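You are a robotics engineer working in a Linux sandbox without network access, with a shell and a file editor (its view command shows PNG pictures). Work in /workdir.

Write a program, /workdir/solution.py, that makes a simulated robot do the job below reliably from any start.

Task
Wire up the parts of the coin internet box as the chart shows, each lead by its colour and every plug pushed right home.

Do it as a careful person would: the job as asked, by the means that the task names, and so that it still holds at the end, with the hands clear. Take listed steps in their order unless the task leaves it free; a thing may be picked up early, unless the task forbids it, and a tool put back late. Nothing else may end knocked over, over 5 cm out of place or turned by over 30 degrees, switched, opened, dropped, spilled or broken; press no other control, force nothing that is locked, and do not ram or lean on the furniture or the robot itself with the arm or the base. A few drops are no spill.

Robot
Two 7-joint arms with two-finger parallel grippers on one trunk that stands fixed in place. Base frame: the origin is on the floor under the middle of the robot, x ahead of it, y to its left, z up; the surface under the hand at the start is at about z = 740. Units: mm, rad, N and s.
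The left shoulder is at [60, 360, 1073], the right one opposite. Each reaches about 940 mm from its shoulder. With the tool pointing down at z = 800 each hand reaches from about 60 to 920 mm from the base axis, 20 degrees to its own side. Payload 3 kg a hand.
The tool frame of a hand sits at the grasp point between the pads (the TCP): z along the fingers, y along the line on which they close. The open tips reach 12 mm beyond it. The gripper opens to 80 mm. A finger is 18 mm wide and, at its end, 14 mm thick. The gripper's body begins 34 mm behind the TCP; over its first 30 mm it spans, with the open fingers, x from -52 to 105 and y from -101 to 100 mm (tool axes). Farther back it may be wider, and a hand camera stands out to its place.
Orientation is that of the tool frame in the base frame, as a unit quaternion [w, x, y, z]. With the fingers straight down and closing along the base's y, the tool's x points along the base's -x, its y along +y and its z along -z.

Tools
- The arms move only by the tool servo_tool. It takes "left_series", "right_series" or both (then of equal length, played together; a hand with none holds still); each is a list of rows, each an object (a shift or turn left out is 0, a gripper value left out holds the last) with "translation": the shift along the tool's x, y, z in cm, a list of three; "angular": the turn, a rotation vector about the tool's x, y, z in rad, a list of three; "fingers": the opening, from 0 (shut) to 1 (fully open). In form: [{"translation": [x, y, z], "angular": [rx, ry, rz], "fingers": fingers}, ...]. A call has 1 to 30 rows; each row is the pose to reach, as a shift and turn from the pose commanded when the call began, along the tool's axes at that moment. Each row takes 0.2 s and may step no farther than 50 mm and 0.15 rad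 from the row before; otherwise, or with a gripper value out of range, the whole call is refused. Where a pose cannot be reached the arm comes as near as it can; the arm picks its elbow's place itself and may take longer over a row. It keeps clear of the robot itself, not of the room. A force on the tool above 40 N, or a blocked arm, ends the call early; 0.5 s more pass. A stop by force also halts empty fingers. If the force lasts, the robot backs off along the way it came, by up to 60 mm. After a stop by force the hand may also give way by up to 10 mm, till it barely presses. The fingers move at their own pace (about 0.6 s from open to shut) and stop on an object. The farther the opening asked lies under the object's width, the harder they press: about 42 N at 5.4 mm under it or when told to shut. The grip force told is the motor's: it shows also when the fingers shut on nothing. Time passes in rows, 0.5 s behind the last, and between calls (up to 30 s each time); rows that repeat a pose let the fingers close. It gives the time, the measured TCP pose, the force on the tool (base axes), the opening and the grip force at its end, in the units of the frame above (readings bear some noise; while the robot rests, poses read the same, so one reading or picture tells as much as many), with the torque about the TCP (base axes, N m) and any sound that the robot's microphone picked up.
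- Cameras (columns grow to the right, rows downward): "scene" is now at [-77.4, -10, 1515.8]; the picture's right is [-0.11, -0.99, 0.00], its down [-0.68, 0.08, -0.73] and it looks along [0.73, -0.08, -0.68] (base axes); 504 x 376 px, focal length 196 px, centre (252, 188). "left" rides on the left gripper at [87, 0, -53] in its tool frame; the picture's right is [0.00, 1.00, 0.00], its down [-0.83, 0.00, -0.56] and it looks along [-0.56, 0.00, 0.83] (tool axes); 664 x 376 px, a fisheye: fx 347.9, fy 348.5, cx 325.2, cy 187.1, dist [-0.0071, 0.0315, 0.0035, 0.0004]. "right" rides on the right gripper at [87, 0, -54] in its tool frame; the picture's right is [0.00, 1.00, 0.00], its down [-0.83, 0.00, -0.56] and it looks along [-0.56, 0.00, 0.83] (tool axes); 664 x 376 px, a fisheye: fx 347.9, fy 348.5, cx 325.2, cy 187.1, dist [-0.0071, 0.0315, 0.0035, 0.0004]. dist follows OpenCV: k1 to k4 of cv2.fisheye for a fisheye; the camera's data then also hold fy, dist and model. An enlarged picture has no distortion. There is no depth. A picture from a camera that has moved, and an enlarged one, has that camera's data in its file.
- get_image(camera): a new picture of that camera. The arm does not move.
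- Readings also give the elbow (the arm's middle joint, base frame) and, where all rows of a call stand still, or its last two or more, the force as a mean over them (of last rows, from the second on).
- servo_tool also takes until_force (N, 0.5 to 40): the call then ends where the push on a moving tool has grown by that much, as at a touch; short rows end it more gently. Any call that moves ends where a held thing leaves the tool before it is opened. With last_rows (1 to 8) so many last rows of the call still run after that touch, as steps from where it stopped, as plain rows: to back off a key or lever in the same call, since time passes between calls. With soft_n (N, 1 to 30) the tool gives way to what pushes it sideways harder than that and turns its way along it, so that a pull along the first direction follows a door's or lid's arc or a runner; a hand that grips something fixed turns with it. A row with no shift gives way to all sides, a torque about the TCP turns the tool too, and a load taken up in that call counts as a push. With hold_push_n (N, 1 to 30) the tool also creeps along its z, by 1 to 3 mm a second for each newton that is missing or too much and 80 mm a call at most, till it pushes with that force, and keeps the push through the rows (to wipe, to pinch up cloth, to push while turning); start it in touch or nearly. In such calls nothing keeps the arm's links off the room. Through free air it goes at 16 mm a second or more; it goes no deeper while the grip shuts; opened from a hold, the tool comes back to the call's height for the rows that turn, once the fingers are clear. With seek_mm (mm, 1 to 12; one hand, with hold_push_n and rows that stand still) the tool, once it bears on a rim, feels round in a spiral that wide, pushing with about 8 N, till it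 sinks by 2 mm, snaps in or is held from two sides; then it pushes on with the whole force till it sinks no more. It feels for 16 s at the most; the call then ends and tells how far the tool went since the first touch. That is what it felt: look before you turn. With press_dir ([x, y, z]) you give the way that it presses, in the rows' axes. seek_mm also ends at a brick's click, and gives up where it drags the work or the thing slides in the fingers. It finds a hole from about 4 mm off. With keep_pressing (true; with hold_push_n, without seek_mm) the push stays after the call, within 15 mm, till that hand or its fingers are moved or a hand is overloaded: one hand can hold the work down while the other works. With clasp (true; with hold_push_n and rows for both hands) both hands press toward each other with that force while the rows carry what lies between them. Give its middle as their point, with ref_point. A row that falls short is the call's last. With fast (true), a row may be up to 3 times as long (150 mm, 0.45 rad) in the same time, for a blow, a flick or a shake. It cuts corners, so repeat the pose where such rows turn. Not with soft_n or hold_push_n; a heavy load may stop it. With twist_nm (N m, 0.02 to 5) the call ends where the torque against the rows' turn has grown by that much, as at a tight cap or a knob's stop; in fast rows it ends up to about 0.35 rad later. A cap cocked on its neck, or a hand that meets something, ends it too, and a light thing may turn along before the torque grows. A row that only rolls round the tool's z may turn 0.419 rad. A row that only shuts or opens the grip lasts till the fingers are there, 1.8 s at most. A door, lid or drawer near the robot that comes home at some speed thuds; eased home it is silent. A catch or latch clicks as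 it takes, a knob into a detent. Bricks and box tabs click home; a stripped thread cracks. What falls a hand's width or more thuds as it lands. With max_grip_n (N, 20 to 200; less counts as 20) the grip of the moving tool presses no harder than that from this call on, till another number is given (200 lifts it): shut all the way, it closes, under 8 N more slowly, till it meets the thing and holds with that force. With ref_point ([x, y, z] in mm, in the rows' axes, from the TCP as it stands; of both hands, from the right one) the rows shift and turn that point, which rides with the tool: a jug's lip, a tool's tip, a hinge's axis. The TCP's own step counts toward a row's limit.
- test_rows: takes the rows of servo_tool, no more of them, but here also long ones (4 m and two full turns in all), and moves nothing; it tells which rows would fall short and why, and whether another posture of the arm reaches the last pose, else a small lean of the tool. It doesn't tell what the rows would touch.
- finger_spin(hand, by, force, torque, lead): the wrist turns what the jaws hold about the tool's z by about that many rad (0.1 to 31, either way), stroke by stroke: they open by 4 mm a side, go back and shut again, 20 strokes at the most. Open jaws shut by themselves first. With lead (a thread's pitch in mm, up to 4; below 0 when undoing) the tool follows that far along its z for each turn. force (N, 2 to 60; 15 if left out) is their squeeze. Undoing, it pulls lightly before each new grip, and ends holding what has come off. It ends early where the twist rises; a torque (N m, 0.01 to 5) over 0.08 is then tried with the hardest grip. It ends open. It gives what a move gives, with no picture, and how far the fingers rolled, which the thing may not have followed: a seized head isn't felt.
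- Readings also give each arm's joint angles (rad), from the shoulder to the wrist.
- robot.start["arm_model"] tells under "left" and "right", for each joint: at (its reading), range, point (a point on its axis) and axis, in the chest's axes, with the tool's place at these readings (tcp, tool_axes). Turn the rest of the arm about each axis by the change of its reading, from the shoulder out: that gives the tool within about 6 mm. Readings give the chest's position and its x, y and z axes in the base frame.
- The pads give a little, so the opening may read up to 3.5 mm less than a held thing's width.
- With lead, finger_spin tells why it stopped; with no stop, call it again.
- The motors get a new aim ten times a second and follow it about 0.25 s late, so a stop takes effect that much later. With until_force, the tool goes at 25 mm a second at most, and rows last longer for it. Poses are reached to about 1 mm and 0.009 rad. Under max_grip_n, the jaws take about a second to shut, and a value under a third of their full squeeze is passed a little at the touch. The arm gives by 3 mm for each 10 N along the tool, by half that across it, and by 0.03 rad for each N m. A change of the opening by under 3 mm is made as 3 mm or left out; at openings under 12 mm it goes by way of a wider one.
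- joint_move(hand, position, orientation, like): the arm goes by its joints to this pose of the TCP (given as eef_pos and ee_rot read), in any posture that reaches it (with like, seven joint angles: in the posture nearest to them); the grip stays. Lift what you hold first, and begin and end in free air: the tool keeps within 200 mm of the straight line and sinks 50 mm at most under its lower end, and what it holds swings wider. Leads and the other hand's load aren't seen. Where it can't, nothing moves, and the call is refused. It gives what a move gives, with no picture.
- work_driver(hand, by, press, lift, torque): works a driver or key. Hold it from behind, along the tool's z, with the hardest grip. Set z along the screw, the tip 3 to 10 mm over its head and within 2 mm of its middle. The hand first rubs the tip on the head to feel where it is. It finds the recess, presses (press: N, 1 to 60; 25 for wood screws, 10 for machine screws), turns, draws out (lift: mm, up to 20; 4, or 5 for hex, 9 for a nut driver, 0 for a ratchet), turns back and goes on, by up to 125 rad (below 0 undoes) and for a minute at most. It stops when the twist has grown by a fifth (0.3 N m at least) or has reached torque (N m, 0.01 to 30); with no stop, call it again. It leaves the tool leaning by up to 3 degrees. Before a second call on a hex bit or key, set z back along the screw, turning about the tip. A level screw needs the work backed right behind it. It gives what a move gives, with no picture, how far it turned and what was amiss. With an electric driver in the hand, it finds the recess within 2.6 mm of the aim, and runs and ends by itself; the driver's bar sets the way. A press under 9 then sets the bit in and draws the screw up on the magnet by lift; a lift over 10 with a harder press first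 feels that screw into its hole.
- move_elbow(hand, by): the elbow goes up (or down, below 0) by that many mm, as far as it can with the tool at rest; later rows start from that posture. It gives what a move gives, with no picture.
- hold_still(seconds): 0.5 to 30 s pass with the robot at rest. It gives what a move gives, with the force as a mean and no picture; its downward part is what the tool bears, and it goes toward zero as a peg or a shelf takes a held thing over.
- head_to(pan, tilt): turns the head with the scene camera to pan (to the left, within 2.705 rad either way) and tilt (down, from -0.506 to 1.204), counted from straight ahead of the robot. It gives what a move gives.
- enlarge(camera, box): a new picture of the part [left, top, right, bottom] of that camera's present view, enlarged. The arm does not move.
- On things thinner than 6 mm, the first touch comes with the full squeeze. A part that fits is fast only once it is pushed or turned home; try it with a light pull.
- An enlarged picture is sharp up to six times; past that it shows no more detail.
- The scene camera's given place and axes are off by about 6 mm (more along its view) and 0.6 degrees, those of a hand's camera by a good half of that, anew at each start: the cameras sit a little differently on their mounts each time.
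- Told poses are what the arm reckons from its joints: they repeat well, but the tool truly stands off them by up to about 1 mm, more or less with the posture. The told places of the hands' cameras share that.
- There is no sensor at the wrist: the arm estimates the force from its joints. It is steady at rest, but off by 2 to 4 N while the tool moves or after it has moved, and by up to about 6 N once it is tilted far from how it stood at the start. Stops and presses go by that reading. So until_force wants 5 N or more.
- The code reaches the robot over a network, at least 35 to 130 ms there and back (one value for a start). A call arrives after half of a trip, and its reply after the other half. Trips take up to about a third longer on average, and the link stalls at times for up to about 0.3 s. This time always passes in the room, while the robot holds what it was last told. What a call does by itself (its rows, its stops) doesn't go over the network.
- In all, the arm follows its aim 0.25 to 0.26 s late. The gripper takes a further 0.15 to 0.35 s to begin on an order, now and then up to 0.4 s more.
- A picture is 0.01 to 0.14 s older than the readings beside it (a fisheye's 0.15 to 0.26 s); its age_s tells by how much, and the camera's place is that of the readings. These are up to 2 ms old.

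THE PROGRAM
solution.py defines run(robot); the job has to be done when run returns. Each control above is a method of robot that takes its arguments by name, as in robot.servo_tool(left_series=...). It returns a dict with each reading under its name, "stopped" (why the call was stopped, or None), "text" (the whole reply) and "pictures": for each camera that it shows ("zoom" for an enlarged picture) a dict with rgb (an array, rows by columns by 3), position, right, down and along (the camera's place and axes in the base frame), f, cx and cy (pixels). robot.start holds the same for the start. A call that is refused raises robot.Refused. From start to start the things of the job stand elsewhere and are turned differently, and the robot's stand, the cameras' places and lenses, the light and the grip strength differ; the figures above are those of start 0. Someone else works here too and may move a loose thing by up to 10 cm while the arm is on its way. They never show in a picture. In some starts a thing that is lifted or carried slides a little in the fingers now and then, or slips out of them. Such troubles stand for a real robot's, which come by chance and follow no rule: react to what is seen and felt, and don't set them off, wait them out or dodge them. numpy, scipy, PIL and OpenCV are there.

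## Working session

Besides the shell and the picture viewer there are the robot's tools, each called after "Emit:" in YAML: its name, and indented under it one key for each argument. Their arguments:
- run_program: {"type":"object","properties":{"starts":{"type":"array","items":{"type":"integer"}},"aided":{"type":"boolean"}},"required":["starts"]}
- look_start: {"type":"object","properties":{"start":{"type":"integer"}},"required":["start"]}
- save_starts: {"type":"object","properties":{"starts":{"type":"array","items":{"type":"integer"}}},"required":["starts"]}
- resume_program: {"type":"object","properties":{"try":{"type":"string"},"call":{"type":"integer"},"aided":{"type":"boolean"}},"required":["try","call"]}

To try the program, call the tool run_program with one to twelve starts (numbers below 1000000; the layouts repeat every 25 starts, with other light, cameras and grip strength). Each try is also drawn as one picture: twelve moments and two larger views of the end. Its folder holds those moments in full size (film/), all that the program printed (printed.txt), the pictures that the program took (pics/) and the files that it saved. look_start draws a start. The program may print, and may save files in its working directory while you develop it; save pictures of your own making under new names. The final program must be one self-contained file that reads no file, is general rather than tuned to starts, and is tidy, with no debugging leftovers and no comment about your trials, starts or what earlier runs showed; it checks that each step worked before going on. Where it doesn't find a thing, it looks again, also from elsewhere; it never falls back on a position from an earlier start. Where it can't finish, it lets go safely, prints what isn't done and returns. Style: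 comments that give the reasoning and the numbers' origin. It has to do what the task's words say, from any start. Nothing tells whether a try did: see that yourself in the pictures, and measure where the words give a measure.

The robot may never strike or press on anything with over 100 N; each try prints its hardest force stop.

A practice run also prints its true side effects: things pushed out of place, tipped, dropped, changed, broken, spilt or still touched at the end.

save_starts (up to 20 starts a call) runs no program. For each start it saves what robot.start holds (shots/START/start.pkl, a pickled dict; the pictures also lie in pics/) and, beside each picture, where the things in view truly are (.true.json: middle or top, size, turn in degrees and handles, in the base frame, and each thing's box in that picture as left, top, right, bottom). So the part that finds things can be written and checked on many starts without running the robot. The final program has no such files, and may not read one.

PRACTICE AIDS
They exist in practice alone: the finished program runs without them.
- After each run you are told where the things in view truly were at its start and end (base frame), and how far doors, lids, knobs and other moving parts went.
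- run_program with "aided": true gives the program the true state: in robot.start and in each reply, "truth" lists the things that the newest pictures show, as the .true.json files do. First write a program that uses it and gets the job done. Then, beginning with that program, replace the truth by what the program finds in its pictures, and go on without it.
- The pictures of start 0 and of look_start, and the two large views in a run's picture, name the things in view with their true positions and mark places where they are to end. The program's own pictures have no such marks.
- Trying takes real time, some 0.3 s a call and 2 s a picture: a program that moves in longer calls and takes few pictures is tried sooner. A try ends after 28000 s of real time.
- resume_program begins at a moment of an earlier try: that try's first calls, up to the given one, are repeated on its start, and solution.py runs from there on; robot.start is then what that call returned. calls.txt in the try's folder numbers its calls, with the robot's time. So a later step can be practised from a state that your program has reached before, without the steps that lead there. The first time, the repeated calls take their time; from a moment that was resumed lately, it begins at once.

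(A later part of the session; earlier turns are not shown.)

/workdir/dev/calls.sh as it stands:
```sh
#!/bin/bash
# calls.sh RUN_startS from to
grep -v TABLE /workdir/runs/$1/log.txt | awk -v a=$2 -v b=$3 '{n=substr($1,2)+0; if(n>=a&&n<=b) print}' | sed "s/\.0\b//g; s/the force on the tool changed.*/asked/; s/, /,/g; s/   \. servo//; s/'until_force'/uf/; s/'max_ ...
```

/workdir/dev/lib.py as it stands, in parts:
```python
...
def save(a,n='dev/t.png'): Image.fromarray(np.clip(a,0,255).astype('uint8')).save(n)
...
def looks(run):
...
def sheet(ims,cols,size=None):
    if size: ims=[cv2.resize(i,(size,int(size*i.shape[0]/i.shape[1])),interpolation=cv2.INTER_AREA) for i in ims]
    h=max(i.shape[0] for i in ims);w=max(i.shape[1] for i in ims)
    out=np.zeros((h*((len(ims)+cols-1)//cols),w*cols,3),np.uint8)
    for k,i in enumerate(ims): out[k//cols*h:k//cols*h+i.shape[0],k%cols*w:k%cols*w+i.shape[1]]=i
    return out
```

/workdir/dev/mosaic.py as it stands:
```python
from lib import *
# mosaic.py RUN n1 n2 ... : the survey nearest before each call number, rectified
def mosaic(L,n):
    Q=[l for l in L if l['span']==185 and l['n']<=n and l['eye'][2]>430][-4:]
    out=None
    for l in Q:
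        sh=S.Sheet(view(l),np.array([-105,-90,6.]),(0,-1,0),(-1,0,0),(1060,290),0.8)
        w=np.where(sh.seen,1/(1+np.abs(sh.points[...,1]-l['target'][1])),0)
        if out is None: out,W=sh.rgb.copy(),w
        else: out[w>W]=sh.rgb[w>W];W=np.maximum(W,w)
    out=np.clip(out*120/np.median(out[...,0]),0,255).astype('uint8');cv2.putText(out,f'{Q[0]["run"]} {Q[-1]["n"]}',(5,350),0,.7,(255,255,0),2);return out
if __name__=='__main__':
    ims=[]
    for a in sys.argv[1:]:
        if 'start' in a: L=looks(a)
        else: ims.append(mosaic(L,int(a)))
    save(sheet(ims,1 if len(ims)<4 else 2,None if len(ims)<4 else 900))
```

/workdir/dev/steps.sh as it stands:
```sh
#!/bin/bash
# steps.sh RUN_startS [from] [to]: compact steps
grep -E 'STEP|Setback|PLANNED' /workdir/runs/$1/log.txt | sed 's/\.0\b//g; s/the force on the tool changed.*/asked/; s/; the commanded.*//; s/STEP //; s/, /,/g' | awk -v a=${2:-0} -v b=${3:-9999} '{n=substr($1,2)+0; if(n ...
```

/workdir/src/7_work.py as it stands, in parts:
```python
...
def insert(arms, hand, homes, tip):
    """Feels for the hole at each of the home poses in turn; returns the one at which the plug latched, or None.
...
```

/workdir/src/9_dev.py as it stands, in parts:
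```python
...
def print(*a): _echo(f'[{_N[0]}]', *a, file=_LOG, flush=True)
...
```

Emit:
run_program:
  starts: [133,120,146,147,149,144,138,142,135,130,148,136]
  aided: true

```text
start 133: the program ran to its end; ended at 691 s after 313 calls; force stops 0; side effects: none; picture: runs/018_start133/film.png
truly, at the start (base frame, mm): blue lead middle [656.0, 199.0, 743.0]; blue plug middle [666.0, 366.0, 746.0], turned -3.0 degrees; blue plug middle [645.0, 31.0, 746.0], turned 177.0 degrees; yellow lead middle [599.0, -88.0, 742.0]; yellow plug middle [601.0, 209.0, 746.0], turned 0.0 degrees; yellow plug middle [597.0, -386.0, 746.0], turned 180.0 degrees; white lead middle [713.0, -203.0, 743.0]; white plug middle [707.0, -47.0, 746.0], turned 2.0 degrees; white plug middle [719.0, -358.0, 746.0], turned -178.0 degrees; red lead middle [758.0, -246.0, 743.0]; red plug middle [749.0, -90.0, 746.0], turned 3.0 degrees; red plug middle [766.0, -401.0, 746.0], turned -177.0 degrees; grey lead middle [744.0, 213.0, 745.0]; grey plug middle [740.0, 50.0, 746.0], turned -178.0 degrees
truly, at the end (base frame, mm): blue lead middle [693.0, 133.0, 769.0]; blue plug middle [777.0, 215.0, 783.0], turned -89.0 degrees; blue plug middle [777.0, 61.0, 783.0], turned -90.0 degrees; yellow lead middle [656.0, -188.0, 756.0]; yellow plug middle [777.0, 9.0, 783.0], turned -89.0 degrees; yellow plug middle [777.0, -380.0, 783.0], turned -90.0 degrees; white lead middle [750.0, -70.0, 800.0]; white plug middle [776.0, -43.0, 783.0], turned 90.0 degrees; white plug middle [775.0, -147.0, 783.0], turned -91.0 degrees; red lead middle [694.0, -264.0, 769.0]; red plug middle [776.0, -203.0, 783.0], turned -90.0 degrees; red plug middle [776.0, -320.0, 783.0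], turned -90.0 degrees; grey lead middle [731.0, 223.0, 757.0]; grey plug middle [778.0, 113.0, 783.0], turned -90.0 degrees

start 120: the program ran to its end; ended at 694 s after 321 calls; force stops 0; side effects: none; picture: runs/018_start120/film.png
truly, at the start (base frame, mm): blue lead middle [625.0, 119.0, 744.0]; blue plug middle [641.0, 285.0, 746.0], turned 1.0 degrees; blue plug middle [598.0, -45.0, 746.0], turned 172.0 degrees; yellow lead middle [617.0, -91.0, 742.0]; yellow plug middle [602.0, 204.0, 746.0], turned 8.0 degrees; yellow plug middle [610.0, -389.0, 746.0], turned 178.0 degrees; white lead middle [722.0, -266.0, 743.0]; white plug middle [731.0, -111.0, 746.0], turned -4.0 degrees; white plug middle [713.0, -421.0, 746.0], turned 176.0 degrees; red lead middle [638.0, -334.0, 743.0]; red plug middle [655.0, -179.0, 746.0], turned -7.0 degrees; red plug middle [619.0, -489.0, 746.0], turned 173.0 degrees; grey lead middle [723.0, 169.0, 745.0]; grey plug middle [696.0, 9.0, 746.0], turned -176.0 degrees
truly, at the end (base frame, mm): blue lead middle [693.0, 83.0, 769.0]; blue plug middle [777.0, 165.0, 783.0], turned -90.0 degrees; blue plug middle [777.0, 11.0, 783.0], turned -90.0 degrees; yellow lead middle [663.0, -243.0, 755.0]; yellow plug middle [777.0, -41.0, 783.0], turned -90.0 degrees; yellow plug middle [777.0, -430.0, 783.0], turned -91.0 degrees; white lead middle [695.0, -151.0, 762.0]; white plug middle [775.0, -93.0, 782.0], turned -90.0 degrees; white plug middle [775.0, -197.0, 783.0], turned -90.0 degrees; red lead middle [694.0, -318.0, 770.0]; red plug middle [776.0, -253.0, 783.0], turned -90.0 degrees; red plug middle [776.0, -370.0, 783.0], turned -90.0 degrees; grey lead middle [730.0, 173.0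, 757.0]; grey plug middle [778.0, 63.0, 783.0], turned -90.0 degrees

start 146: the program ran to its end; ended at 1919 s after 922 calls; force stops 1, the hardest at 68 N; side effects: none; picture: runs/018_start146/film.png
truly, at the start (base frame, mm): blue lead middle [735.0, 161.0, 743.0]; blue plug middle [717.0, 327.0, 746.0], turned 7.0 degrees; blue plug middle [754.0, -5.0, 746.0], turned -173.0 degrees; yellow lead middle [613.0, -177.0, 742.0]; yellow plug middle [628.0, 120.0, 746.0], turned -3.0 degrees; yellow plug middle [597.0, -474.0, 746.0], turned 177.0 degrees; white lead middle [708.0, -297.0, 743.0]; white plug middle [691.0, -142.0, 746.0], turned 6.0 degrees; white plug middle [725.0, -452.0, 746.0], turned -174.0 degrees; red lead middle [748.0, -398.0, 743.0]; red plug middle [740.0, -243.0, 746.0], turned 2.0 degrees; red plug middle [755.0, -554.0, 746.0], turned -178.0 degrees; grey lead middle [732.0, 106.0, 747.0]; grey plug middle [695.0, -55.0, 746.0], turned 173.0 degrees
truly, at the end (base frame, mm): blue lead middle [701.0, 75.0, 755.0]; blue plug middle [777.0, 114.0, 783.0], turned -89.0 degrees; blue plug middle [624.0, -47.0, 747.0], turned -51.0 degrees; yellow lead middle [657.0, -290.0, 756.0]; yellow plug middle [777.0, -91.0, 783.0], turned -90.0 degrees; yellow plug middle [777.0, -480.0, 783.0], turned -91.0 degrees; white lead middle [692.0, -199.0, 773.0]; white plug middle [776.0, -143.0, 783.0], turned -157.0 degrees; white plug middle [775.0, -247.0, 783.0], turned -89.0 degrees; red lead middle [694.0, -368.0, 770.0]; red plug middle [776.0, -303.0, 783.0], turned -90.0 degrees; red plug middle [776.0, -420.0, 783.0], turned -90.0 degrees; grey lead middle [731.0, 115.0, 755.0]; grey plug middle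 [778.0, 13.0, 783.0], turned -90.0 degrees

start 147: the program ran to its end; ended at 798 s after 354 calls; force stops 0; side effects: none; picture: runs/018_start147/film.png
truly, at the start (base frame, mm): blue lead middle [690.0, 258.0, 743.0]; blue plug middle [702.0, 425.0, 746.0], turned -4.0 degrees; blue plug middle [678.0, 91.0, 746.0], turned 176.0 degrees; yellow lead middle [621.0, -86.0, 742.0]; yellow plug middle [633.0, 211.0, 746.0], turned -2.0 degrees; yellow plug middle [610.0, -383.0, 746.0], turned 178.0 degrees; white lead middle [688.0, -176.0, 743.0]; white plug middle [675.0, -21.0, 746.0], turned 4.0 degrees; white plug middle [701.0, -331.0, 746.0], turned -176.0 degrees; red lead middle [750.0, -278.0, 743.0]; red plug middle [741.0, -122.0, 746.0], turned 3.0 degrees; red plug middle [759.0, -433.0, 746.0], turned -177.0 degrees; grey lead middle [754.0, 249.0, 746.0]; grey plug middle [745.0, 85.0, 746.0], turned -179.0 degrees
truly, at the end (base frame, mm): blue lead middle [700.0, 179.0, 761.0]; blue plug middle [777.0, 265.0, 783.0], turned -91.0 degrees; blue plug middle [777.0, 111.0, 783.0], turned -90.0 degrees; yellow lead middle [657.0, -140.0, 756.0]; yellow plug middle [777.0, 59.0, 783.0], turned -90.0 degrees; yellow plug middle [777.0, -330.0, 783.0], turned -90.0 degrees; white lead middle [693.0, -50.0, 772.0]; white plug middle [776.0, 7.0, 783.0], turned -90.0 degrees; white plug middle [775.0, -97.0, 783.0], turned -90.0 degrees; red lead middle [695.0, -220.0, 769.0]; red plug middle [776.0, -153.0, 783.0], turned -90.0 degrees; red plug middle [776.0, -270.0, 783.0], turned -90.0 degrees; grey lead middle [729.0, 267.0, 756.0]; grey plug middle [778.0, 163.0, 783.0], turned -90.0 degrees

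start 149: the program ran to its end; ended at 602 s after 318 calls; force stops 0; side effects: piso blue lead a on the floor; piso blue lead b on the floor; picture: runs/018_start149/film.png
truly, at the start (base frame, mm): blue lead middle [623.0, 129.0, 746.0]; blue plug middle [658.0, 292.0, 746.0], turned -9.0 degrees; blue plug middle [551.0, -15.0, 727.0], turned 134.0 degrees; yellow lead middle [617.0, -210.0, 742.0]; yellow plug middle [596.0, 86.0, 746.0], turned 3.0 degrees; yellow plug middle [637.0, -507.0, 746.0], turned -176.0 degrees; white lead middle [720.0, -232.0, 743.0]; white plug middle [714.0, -76.0, 746.0], turned 2.0 degrees; white plug middle [726.0, -387.0, 746.0], turned -178.0 degrees; red lead middle [700.0, -346.0, 743.0]; red plug middle [669.0, -194.0, 746.0], turned 11.0 degrees; red plug middle [731.0, -499.0, 746.0], turned -169.0 degrees; grey lead middle [736.0, 196.0, 746.0]; grey plug middle [749.0, 46.0, 746.0], turned 175.0 degrees
truly, at the end (base frame, mm): blue lead middle [463.0, 346.0, 5.0]; blue plug middle [315.0, 392.0, 8.0], turned -127.0 degrees; blue plug middle [617.0, 391.0, 6.0], turned 123.0 degrees; yellow lead middle [657.0, -240.0, 756.0]; yellow plug middle [777.0, -41.0, 783.0], turned -90.0 degrees; yellow plug middle [777.0, -430.0, 783.0], turned -90.0 degrees; white lead middle [693.0, -149.0, 770.0]; white plug middle [776.0, -93.0, 783.0], turned -90.0 degrees; white plug middle [775.0, -197.0, 783.0], turned -90.0 degrees; red lead middle [694.0, -318.0, 770.0]; red plug middle [776.0, -253.0, 783.0], turned -90.0 degrees; red plug middle [776.0, -370.0, 783.0], turned -90.0 degrees; grey lead middle [733.0, 177.0, 758.0]; grey plug middle [778.0, 63.0, 783.0], turned -90.0 degrees

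start 144: the program ran to its end; ended at 803 s after 368 calls; force stops 0; side effects: none; picture: runs/018_start144/film.png
truly, at the start (base frame, mm): blue lead middle [705.0, 166.0, 743.0]; blue plug middle [739.0, 330.0, 746.0], turned -11.0 degrees; blue plug middle [670.0, 2.0, 746.0], turned 169.0 degrees; yellow lead middle [689.0, -184.0, 742.0]; yellow plug middle [745.0, 108.0, 746.0], turned -11.0 degrees; yellow plug middle [634.0, -476.0, 746.0], turned 169.0 degrees; white lead middle [743.0, -207.0, 743.0]; white plug middle [760.0, -53.0, 746.0], turned -8.0 degrees; white plug middle [737.0, -362.0, 746.0], turned -179.0 degrees; red lead middle [708.0, -309.0, 743.0]; red plug middle [679.0, -157.0, 747.0], turned 11.0 degrees; red plug middle [735.0, -462.0, 746.0], turned -170.0 degrees; grey lead middle [732.0, 172.0, 747.0]; grey plug middle [718.0, 12.0, 746.0], turned 179.0 degrees
truly, at the end (base frame, mm): blue lead middle [696.0, 81.0, 761.0]; blue plug middle [777.0, 165.0, 783.0], turned -90.0 degrees; blue plug middle [777.0, 11.0, 783.0], turned -90.0 degrees; yellow lead middle [656.0, -224.0, 757.0]; yellow plug middle [777.0, -41.0, 783.0], turned -90.0 degrees; yellow plug middle [777.0, -430.0, 783.0], turned -91.0 degrees; white lead middle [693.0, -149.0, 771.0]; white plug middle [776.0, -93.0, 783.0], turned -90.0 degrees; white plug middle [775.0, -197.0, 783.0], turned -89.0 degrees; red lead middle [696.0, -320.0, 767.0]; red plug middle [776.0, -253.0, 783.0], turned -90.0 degrees; red plug middle [776.0, -370.0, 783.0], turned -90.0 degrees; grey lead middle [729.0, 174.0, 765.0]; grey plug middle [778.0, 63.0, 783.0], turned -90.0 degrees

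start 138: the program ran to its end; ended at 732 s after 332 calls; force stops 0; side effects: none; picture: runs/018_start138/film.png
truly, at the start (base frame, mm): blue lead middle [677.0, 234.0, 743.0]; blue plug middle [670.0, 401.0, 746.0], turned 3.0 degrees; blue plug middle [683.0, 67.0, 746.0], turned -178.0 degrees; yellow lead middle [743.0, -119.0, 742.0]; yellow plug middle [744.0, 179.0, 746.0], turned -1.0 degrees; yellow plug middle [737.0, -415.0, 746.0], turned 169.0 degrees; white lead middle [716.0, -158.0, 743.0]; white plug middle [707.0, -3.0, 746.0], turned 3.0 degrees; white plug middle [722.0, -314.0, 746.0], turned -180.0 degrees; red lead middle [667.0, -237.0, 743.0]; red plug middle [675.0, -81.0, 746.0], turned -4.0 degrees; red plug middle [658.0, -392.0, 746.0], turned 176.0 degrees; grey lead middle [725.0, 252.0, 746.0]; grey plug middle [735.0, 103.0, 746.0], turned -176.0 degrees
truly, at the end (base frame, mm): blue lead middle [693.0, 133.0, 769.0]; blue plug middle [777.0, 215.0, 783.0], turned -90.0 degrees; blue plug middle [777.0, 61.0, 783.0], turned -90.0 degrees; yellow lead middle [656.0, -188.0, 756.0]; yellow plug middle [777.0, 9.0, 783.0], turned -90.0 degrees; yellow plug middle [777.0, -380.0, 783.0], turned -90.0 degrees; white lead middle [693.0, -99.0, 770.0]; white plug middle [776.0, -43.0, 783.0], turned -90.0 degrees; white plug middle [775.0, -147.0, 783.0], turned -90.0 degrees; red lead middle [694.0, -268.0, 769.0]; red plug middle [776.0, -203.0, 783.0], turned -90.0 degrees; red plug middle [775.0, -320.0, 782.0], turned -90.0 degrees; grey lead middle [732.0, 227.0, 757.0]; grey plug middle [778.0, 113.0, 783.0], turned -90.0 degrees

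start 142: the program ran to its end; ended at 934 s after 426 calls; force stops 0; side effects: none; picture: runs/018_start142/film.png
truly, at the start (base frame, mm): blue lead middle [610.0, 93.0, 743.0]; blue plug middle [618.0, 260.0, 746.0], turned -2.0 degrees; blue plug middle [603.0, -75.0, 746.0], turned 178.0 degrees; yellow lead middle [730.0, -228.0, 742.0]; yellow plug middle [684.0, 66.0, 746.0], turned 9.0 degrees; yellow plug middle [777.0, -522.0, 746.0], turned -171.0 degrees; white lead middle [740.0, -262.0, 743.0]; white plug middle [730.0, -106.0, 746.0], turned 4.0 degrees; white plug middle [736.0, -417.0, 747.0], turned 170.0 degrees; red lead middle [700.0, -377.0, 743.0]; red plug middle [665.0, -225.0, 746.0], turned 13.0 degrees; red plug middle [736.0, -528.0, 746.0], turned -167.0 degrees; grey lead middle [722.0, 206.0, 746.0]; grey plug middle [723.0, 58.0, 746.0], turned 176.0 degrees
truly, at the end (base frame, mm): blue lead middle [693.0, 83.0, 769.0]; blue plug middle [777.0, 165.0, 783.0], turned -90.0 degrees; blue plug middle [777.0, 11.0, 783.0], turned -90.0 degrees; yellow lead middle [675.0, -261.0, 760.0]; yellow plug middle [777.0, -41.0, 783.0], turned -90.0 degrees; yellow plug middle [777.0, -430.0, 783.0], turned -90.0 degrees; white lead middle [694.0, -152.0, 768.0]; white plug middle [776.0, -93.0, 783.0], turned -90.0 degrees; white plug middle [775.0, -197.0, 783.0], turned -90.0 degrees; red lead middle [695.0, -314.0, 764.0]; red plug middle [775.0, -253.0, 782.0], turned -90.0 degrees; red plug middle [775.0, -370.0, 782.0], turned -90.0 degrees; grey lead middle [732.0, 177.0, 758.0]; grey plug middle [778.0, 63.0, 783.0], turned -90.0 degrees

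start 135: the program ran to its end; ended at 744 s after 331 calls; force stops 0; side effects: none; picture: runs/018_start135/film.png
truly, at the start (base frame, mm): blue lead middle [764.0, -56.0, 743.0]; blue plug middle [745.0, 109.0, 746.0], turned 13.0 degrees; blue plug middle [769.0, -223.0, 746.0], turned -177.0 degrees; yellow lead middle [602.0, -234.0, 742.0]; yellow plug middle [609.0, 64.0, 746.0], turned -1.0 degrees; yellow plug middle [595.0, -531.0, 746.0], turned 179.0 degrees; white lead middle [737.0, -189.0, 743.0]; white plug middle [719.0, -35.0, 746.0], turned 7.0 degrees; white plug middle [752.0, -344.0, 746.0], turned -174.0 degrees; red lead middle [673.0, -407.0, 743.0]; red plug middle [675.0, -252.0, 746.0], turned -1.0 degrees; red plug middle [669.0, -563.0, 746.0], turned 179.0 degrees; grey lead middle [719.0, 140.0, 746.0]; grey plug middle [695.0, -16.0, 746.0], turned 175.0 degrees
truly, at the end (base frame, mm): blue lead middle [693.0, 33.0, 769.0]; blue plug middle [777.0, 115.0, 783.0], turned -90.0 degrees; blue plug middle [777.0, -39.0, 783.0], turned -90.0 degrees; yellow lead middle [656.0, -286.0, 756.0]; yellow plug middle [777.0, -91.0, 783.0], turned -90.0 degrees; yellow plug middle [777.0, -480.0, 783.0], turned -91.0 degrees; white lead middle [693.0, -199.0, 771.0]; white plug middle [776.0, -143.0, 783.0], turned -90.0 degrees; white plug middle [775.0, -247.0, 783.0], turned -90.0 degrees; red lead middle [694.0, -368.0, 771.0]; red plug middle [776.0, -303.0, 783.0], turned -90.0 degrees; red plug middle [776.0, -420.0, 783.0], turned -90.0 degrees; grey lead middle [733.0, 127.0, 758.0]; grey plug middle [778.0, 13.0, 783.0], turned -90.0 degrees

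start 130: the program ran to its end; ended at 627 s after 306 calls; force stops 0; side effects: piso blue lead a on the floor; piso blue lead b on the floor; piso yellow lead a on the floor; piso yellow lead b on the floor; piso white lead a on the floor; piso white lead b on the floor; picture: runs/018_start130/film.png
truly, at the start (base frame, mm): blue lead middle [727.0, 55.0, 744.0]; blue plug middle [767.0, 206.0, 746.0], turned 6.0 degrees; blue plug middle [619.0, -68.0, 746.0], turned 132.0 degrees; yellow lead middle [748.0, -134.0, 743.0]; yellow plug middle [735.0, 162.0, 746.0], turned 8.0 degrees; yellow plug middle [750.0, -431.0, 746.0], turned -180.0 degrees; white lead middle [733.0, -150.0, 744.0]; white plug middle [772.0, 0.0, 747.0], turned -18.0 degrees; white plug middle [693.0, -300.0, 746.0], turned 164.0 degrees; red lead middle [645.0, -216.0, 743.0]; red plug middle [656.0, -61.0, 746.0], turned -5.0 degrees; red plug middle [633.0, -372.0, 746.0], turned 175.0 degrees; grey lead middle [725.0, 214.0, 746.0]; grey plug middle [690.0, 54.0, 746.0], turned 180.0 degrees
truly, at the end (base frame, mm): blue lead middle [473.0, -663.0, 4.0]; blue plug middle [574.0, -793.0, 7.0], turned -155.0 degrees; blue plug middle [416.0, -517.0, 6.0], turned -10.0 degrees; yellow lead middle [576.0, -579.0, 12.0]; yellow plug middle [489.0, -550.0, 10.0], turned -111.0 degrees; yellow plug middle [497.0, -393.0, 10.0], turned -116.0 degrees; white lead middle [650.0, -340.0, 8.0]; white plug middle [525.0, -390.0, 6.0], turned 60.0 degrees; white plug middle [769.0, -411.0, 8.0], turned 39.0 degrees; red lead middle [541.0, -640.0, 7.0]; red plug middle [554.0, -796.0, 7.0], turned 88.0 degrees; red plug middle [527.0, -483.0, 6.0], turned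 -82.0 degrees; grey lead middle [730.0, 222.0, 757.0]; grey plug middle [778.0, 113.0, 783.0], turned -90.0 degrees

start 148: the program ran to its end; ended at 752 s after 330 calls; force stops 0; side effects: none; picture: runs/018_start148/film.png
truly, at the start (base frame, mm): blue lead middle [684.0, 105.0, 743.0]; blue plug middle [679.0, 273.0, 746.0], turned 2.0 degrees; blue plug middle [688.0, -62.0, 746.0], turned -178.0 degrees; yellow lead middle [710.0, -294.0, 742.0]; yellow plug middle [751.0, 1.0, 746.0], turned -8.0 degrees; yellow plug middle [670.0, -589.0, 746.0], turned 172.0 degrees; white lead middle [768.0, -236.0, 743.0]; white plug middle [773.0, -80.0, 746.0], turned -2.0 degrees; white plug middle [764.0, -391.0, 746.0], turned 178.0 degrees; red lead middle [721.0, -325.0, 743.0]; red plug middle [749.0, -172.0, 746.0], turned -11.0 degrees; red plug middle [692.0, -478.0, 746.0], turned 169.0 degrees; grey lead middle [715.0, 197.0, 746.0]; grey plug middle [690.0, 43.0, 746.0], turned -178.0 degrees
truly, at the end (base frame, mm): blue lead middle [692.0, 83.0, 769.0]; blue plug middle [777.0, 165.0, 783.0], turned -90.0 degrees; blue plug middle [776.0, 11.0, 783.0], turned -90.0 degrees; yellow lead middle [657.0, -240.0, 756.0]; yellow plug middle [777.0, -41.0, 783.0], turned -90.0 degrees; yellow plug middle [777.0, -430.0, 783.0], turned -90.0 degrees; white lead middle [693.0, -148.0, 768.0]; white plug middle [776.0, -93.0, 783.0], turned -90.0 degrees; white plug middle [775.0, -197.0, 783.0], turned -90.0 degrees; red lead middle [704.0, -313.0, 772.0]; red plug middle [776.0, -253.0, 783.0], turned -90.0 degrees; red plug middle [776.0, -370.0, 783.0], turned -90.0 degrees; grey lead middle [733.0, 178.0, 760.0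]; grey plug middle [778.0, 63.0, 783.0], turned -90.0 degrees

start 136: the program ran to its end; ended at 842 s after 383 calls; force stops 0; side effects: none; picture: runs/018_start136/film.png
truly, at the start (base frame, mm): blue lead middle [721.0, 216.0, 743.0]; blue plug middle [680.0, 378.0, 746.0], turned 15.0 degrees; blue plug middle [762.0, 54.0, 746.0], turned -168.0 degrees; yellow lead middle [718.0, -169.0, 744.0]; yellow plug middle [705.0, 125.0, 748.0], turned 17.0 degrees; yellow plug middle [704.0, -466.0, 746.0], turned 177.0 degrees; white lead middle [617.0, -178.0, 743.0]; white plug middle [599.0, -24.0, 746.0], turned 6.0 degrees; white plug middle [636.0, -333.0, 746.0], turned -174.0 degrees; red lead middle [732.0, -396.0, 743.0]; red plug middle [761.0, -243.0, 746.0], turned -11.0 degrees; red plug middle [703.0, -549.0, 746.0], turned 169.0 degrees; grey lead middle [726.0, 189.0, 747.0]; grey plug middle [715.0, 33.0, 746.0], turned 173.0 degrees
truly, at the end (base frame, mm): blue lead middle [693.0, 85.0, 767.0]; blue plug middle [777.0, 165.0, 783.0], turned -90.0 degrees; blue plug middle [777.0, 11.0, 783.0], turned -91.0 degrees; yellow lead middle [661.0, -247.0, 755.0]; yellow plug middle [777.0, -41.0, 783.0], turned -89.0 degrees; yellow plug middle [777.0, -430.0, 783.0], turned -90.0 degrees; white lead middle [702.0, -166.0, 766.0]; white plug middle [776.0, -93.0, 783.0], turned -90.0 degrees; white plug middle [775.0, -197.0, 783.0], turned -89.0 degrees; red lead middle [705.0, -283.0, 770.0]; red plug middle [776.0, -253.0, 783.0], turned -90.0 degrees; red plug middle [776.0, -370.0, 783.0], turned -90.0 degrees; grey lead middle [732.0, 176.0, 758.0]; grey plug middle [778.0, 63.0, 783.0], turned -90.0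 degrees
```

```bash
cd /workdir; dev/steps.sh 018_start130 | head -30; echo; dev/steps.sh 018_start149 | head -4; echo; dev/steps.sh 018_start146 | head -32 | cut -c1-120
```

```text
[24] fetch yellow left [-54,125] 98 pose [-55,125,23,8,25] o 64 c -13.7 [-184,-168,23,-22,25]
[42] fetch grey left [-99,22] -90 pose [-100,22,23,0,25] o 64 c -11.9 [-112,120,23,22,25]
[60] fetch yellow right [-38,-480] -74 pose [-39,-481,23,16,25] o 64 c -4.9 [-168,-528,23,22,25]
[78] fetch blue left [-15,27] 82 pose [-20,28,24,-1,35] o 64 c -3 [-125,14,24,-15,35]
[96] fetch blue left [-96,20] 109 pose [-96,19,23,19,25] o 64 c -6.5 [-120,12,23,-22,25]
[114] plug in grey left [-126,85] -59 pose [-128,88,17,-59,25] o 28 c 0 TIMER COIN
[138] fetch blue right [-98,18] 108 pose [-99,18,23,18,25] o 64 c -2.8 [-120,0,23,-22,25]
[156] tug red right [-162,-132] 90 pose [-166,-174,13,88,0] o 24 c 3.1 [-192,-204,16,50,0]
[174] fetch blue left [-95,12] 104 pose [-95,12,23,14,25] o 64 c 4.1 [-128,240,23,-22,25]
[180] Setback: stopped in row 9 (left hand): the held thing left the tool
[190] fetch blue left [-113,130] 83 pose [-114,131,23,-7,25] o 64 c -1 [-144,264,23,-22,25]
[209] fetch blue left [-140,220] 82 pose [-141,220,23,-8,25] o 64 c 1.7 [-168,312,23,-22,25]
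[227] fetch blue left [-155,249] 94 pose [-156,249,23,4,25] o 64 c 2.2 [-160,384,23,-22,25]
[245] fetch blue left [-153,334] 90 pose [-153,334,23,0,25] o 64 c 2.4 [-160,432,23,-22,25]
[263] fetch yellow right [-147,-360] -92 pose [-147,-360,23,-2,25] o 64 c 3.7 [-120,-600,23,22,25]

[24] fetch blue left [-131,306] 79 pose [-131,306,23,-11,25] o 64 c 6.2 [-160,432,23,-22,25]
[47] fetch white left [-75,-61] 91 pose [-76,-61,23,1,25] o 64 c -6.9 [-168,192,23,-22,25]
[70] plug in red right [-120,-179] 101 pose [-119,-183,17,101,25] o 28 c 0 POWER UNIT 12V
[100] plug in red right [-74,-464] -55 pose [-77,-461,17,-43,25] o 34 c 0.5 MODEM 12V

[24] fetch blue left [-35,61] -83 pose [-36,61,23,7,25] o 64 c -13.3 [-120,84,23,22,25]
[42] fetch white right [-64,-387] -84 pose [-64,-387,23,6,25] o 64 c -8.6 [-168,-492,23,22,25]
[60] fetch red right [-50,-178] 92 pose [-50,-178,23,2,25] o 64 c -10.5 [-120,-288,23,-22,25]
[78] plug in grey left [-96,25] -85 pose [-97,29,17,-61,25] o 40 c 2 TIMER COIN
[103] plug in white right [-167,-491] -74 pose [-168,-487,17,-74,25] o 33 c 0 POWER UNIT 5V
[127] plug in white right [-115,-92] 27 pose [-119,-94,17,27,25] o 28 c 0 TIMER 5V
[152] plug in red right [-20,-541] -32 pose [-23,-540,17,-8,25] o 40 c 2 MODEM 12V
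[176] plug in yellow right [-192,-408] -92 pose [-192,-404,17,-92,25] o 31 c 0 MODEM LAN
[200] fetch blue left [-147,75] -127 pose [-148,75,23,-37,25] o 64 c -1.5 [-120,132,23,18,25]
[218] fetch blue left [-38,416] 102 pose [-39,415,23,12,25] o 64 c -2.3 [-120,420,23,-22,25]
[236] plug in blue left [-100,426] 97 pose [-99,417,18,85,31] o 37 c 1.2 ANTENNA LAN
[260] fetch blue left [-100,89] -106 pose [-102,90,24,-9,33] o 64 c -12.8 [-122,35,24,29,33]
[266] Setback: stopped in row 7 (left hand): the held thing left the tool
[276] plug in red right [-153,-174] 75 pose [-154,-178,19,75,25] o 28 c 1.4 POWER UNIT 12V
[300] plug in yellow right [-168,90] 81 pose [-169,86,17,81,25] o 31 c 0 TIMER NET
[324] fetch blue left [-116,65] -114 pose [-116,65,23,-24,25] o 64 c 0.3 [-120,36,23,22,25]
[342] plug in blue left [-169,51] -129 pose [-167,54,17,-129,25] o 31 c 0 TIMER ANT
[347] Setback: the grip on the blue plug reads 18.4 mm
[358] plug in blue right [-169,50] -129 pose [-167,54,17,231,25] o 31 c 2.6 TIMER ANT
[359] Setback: the blue lead is out of the right arm's reach
[367] fetch blue left [-169,50] -130 pose [-169,51,23,-40,25] o 64 c 0.2 [-144,36,23,15,25]
[387] plug in blue left [-191,64] -139 pose [-188,67,17,-139,25] o 31 c 0 TIMER ANT
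[392] Setback: the grip on the blue plug reads 18 mm
[403] plug in blue right [-192,64] -138 pose [-189,66,17,222,25] o 31 c 2.1 TIMER ANT
[404] Setback: the blue lead is out of the right arm's reach
[412] fetch blue left [-192,64] -139 pose [-192,64,23,-49,25] o 64 c 0.3 [-160,60,23,6,25]
[430] plug in blue left [-167,45] -120 pose [-166,48,17,-108,25] o 37 c 4.5 TIMER ANT
[435] Setback: the grip on the blue plug reads 12.2 mm
[446] roll blue left [-166,43] -117 pose [-168,44,25,-27,33] o 64 c 0.7 [-153,78,19,22,-37]
[452] Setback: stopped in row 1 (left hand): the held thing left the tool
[462] roll blue right [-169,48] -122 pose [-166,46,25,-32,-37] o 64 c 2.1 [-158,42,20,22,33]
[480] plug in blue left [-150,38] -101 pose [-150,41,17,-101,25] o 31 c 0 TIMER ANT
```

```bash
cd /workdir; python3 dev/mosaic.py 018_start130 23 41 59 77 155 173 189 262
```

```text
(no output)
```

View /workdir/dev/t.png

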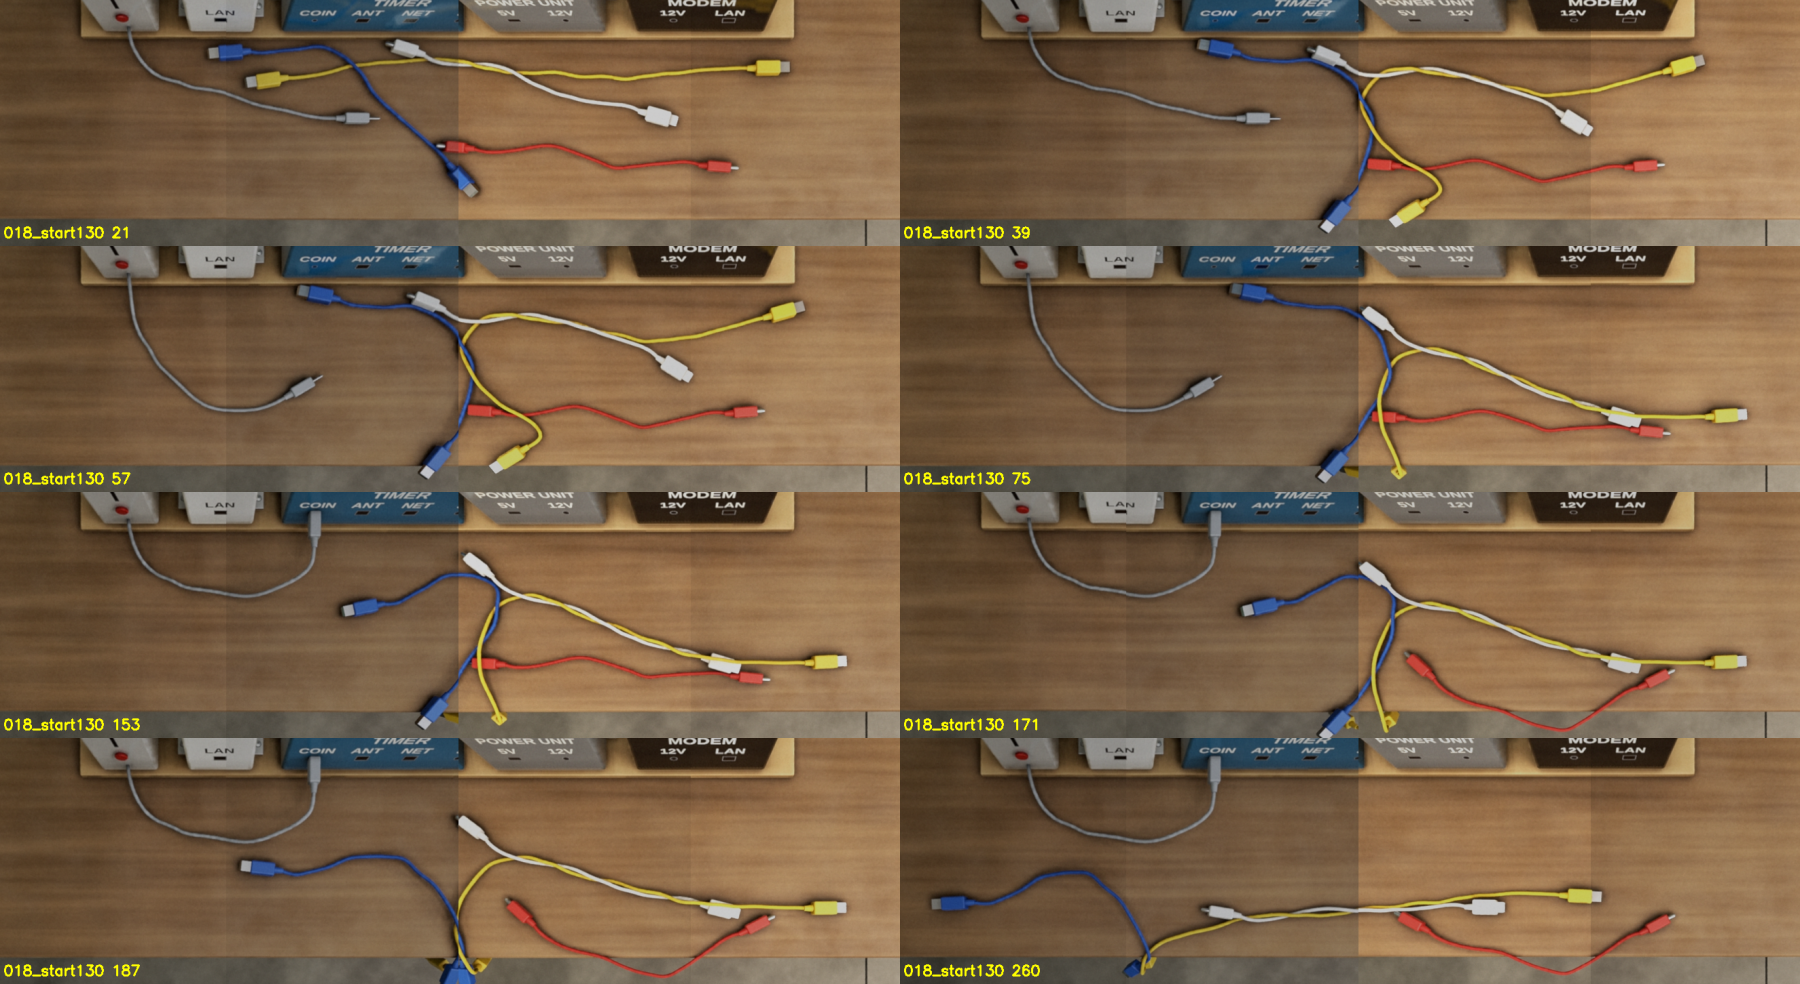

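```bash
cd /workdir; dev/calls.sh 018_start149 22 40; grep TABLE runs/018_start149/log.txt | head -2; ls runs/018_start149/film runs/018_start149/pics | head -50 | tr '\n' ' '; python3 - <<'E'
import sys;sys.path.insert(0,'dev')
from lib import *
L=looks('018_start149');Q=[l for l in L if 17<l['n']<46 and l['hand']=='left']
print([(l['n'],l['span']) for l in Q])
save(sheet([np.array(Image.open(l['file']).convert('RGB')) for l in Q[:6]],3,560))
E
```

```text
[22] r 3 [-230.2,-413.9,399.9] F [1,0.2,0.2] o 80.2 
[23] l 8 [-99.2,305,232.6] F [-0.9,1,0.8] o 80.2 
[24] STEP fetch blue left [-131,306] 79 pose [-131,306,23,-11,25] o 64 c 6.2 [-160,432,23,-22,25]
[26] l 8 [-165.6,305.4,214.9] F [2.3,-1.8,-1.7] o 63.8 
[27] l 6 [-131.5,304.8,38.3] F [0.8,-0.6,-0.8] o 63.8 
[28] l 8 {uf: 7} [-130.8,305.3,23.7] F [1.1,-0.3,-0.3] o 63.8 
[29] l 1 {mg: 20} [-130.6,305.1,25.2] F [1,-1.1,3.2] o 27 
[30] l 8 {uf: 12} [-160.2,432.4,32.7] F [2.1,-2.1,0.2] o 27 
[31] l 5 {uf: 7} [-160,432.3,25.2] F [1.3,-0.8,2.7] o 27 
[32] l 1 {mg: 200} [-160.4,432.1,24.1] F [1,-0.9,-0.3] o 64.2 
[33] l 4 {uf: 12} [-170.6,432.6,80] F [1.8,-0.9,-4.7] o 63.8 thud,thud 
[34] l 4 {uf: 12} [-180.4,432,215.1] F [1.4,-0.9,-3.3] o 80.2 
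[35] ll 11 [-125.9,173.7,400.4] F [-3.4,1.7,-1.9] o 80.2 
[40] ll 6 [-219.4,173.7,308] F [-1.9,-0.2,-1.8] o 80.2 
[21] TABLE b(-130,305|79|1.2) g(-40,63|-94|0.9) r(-58,-483|-79|1.0) r(-120,-178|101|1.0) wU(-63,-372|-88|1.1) w(-76,-64|92|1.0) y(-153,-490|-86|1.0) y(-193,98|92|1.1) MISSING | 
[44] TABLE g(-40,63|-95|0.9) r(-58,-483|-79|1.0) r(-120,-178|101|1.0) wU(-63,-372|-87|1.1) w(-76,-64|92|1.0) y(-153,-490|-86|1.0) y(-192,98|93|1.1) MISSING | 
runs/018_start149/film: 00_0s.png 01_26s.png 02_57s.png 03_80s.png 04_116s.png 05_153s.png 06_197s.png 07_252s.png 08_320s.png 09_381s.png 10_489s.png 11_602s.png  runs/018_start149/pics: 000_left.json 000_left.png 000_right.json 000_right.png 000_scene.json 000_scene.png 002_zoom.json 002_zoom.png 003_zoom.json 003_zoom.png 004_zoom.json 004_zoom.png 005_zoom.json 005_zoom.png 008_zoom.json 008_zoom.png 010_zoom.json 010_zoom.png 011_zoom.json 011_zoom.png 013_zoom.json 013_zoom.png 014_zoom.json 014_zoom.png 017_zoom.json 017_zoom.png 018_zoom.json 018_zoom.png 021_zoom.json 021_zoom.png 022_zoom.json 022_zoom.png 023_zoom.json 023_zoom.png 024_zoom.json [(18, 185), (19, 185), (24, 75), (36, 185), (37, 185), (41, 185), (42, 185)]
```

View /workdir/dev/t.png

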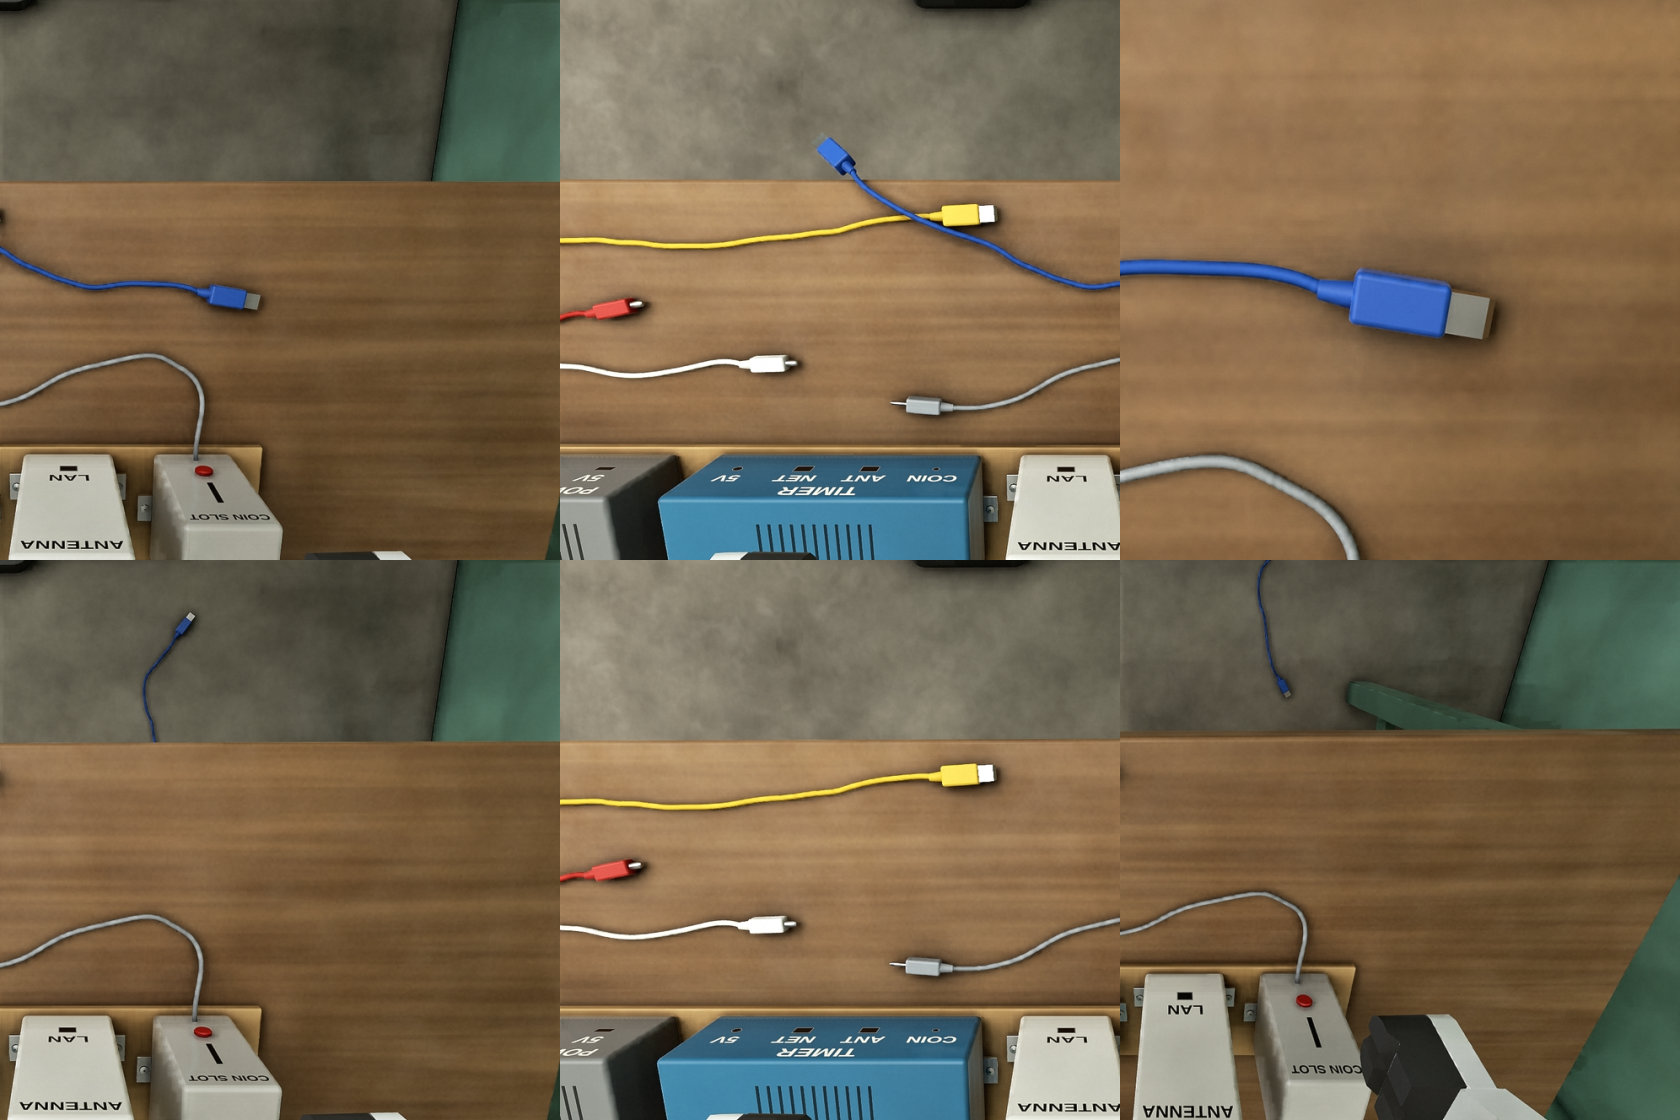

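```bash
cd /workdir; python3 dev/mosaic.py 018_start146 23 41 77 199 259 275 341 429
```

```text
(no output)
```

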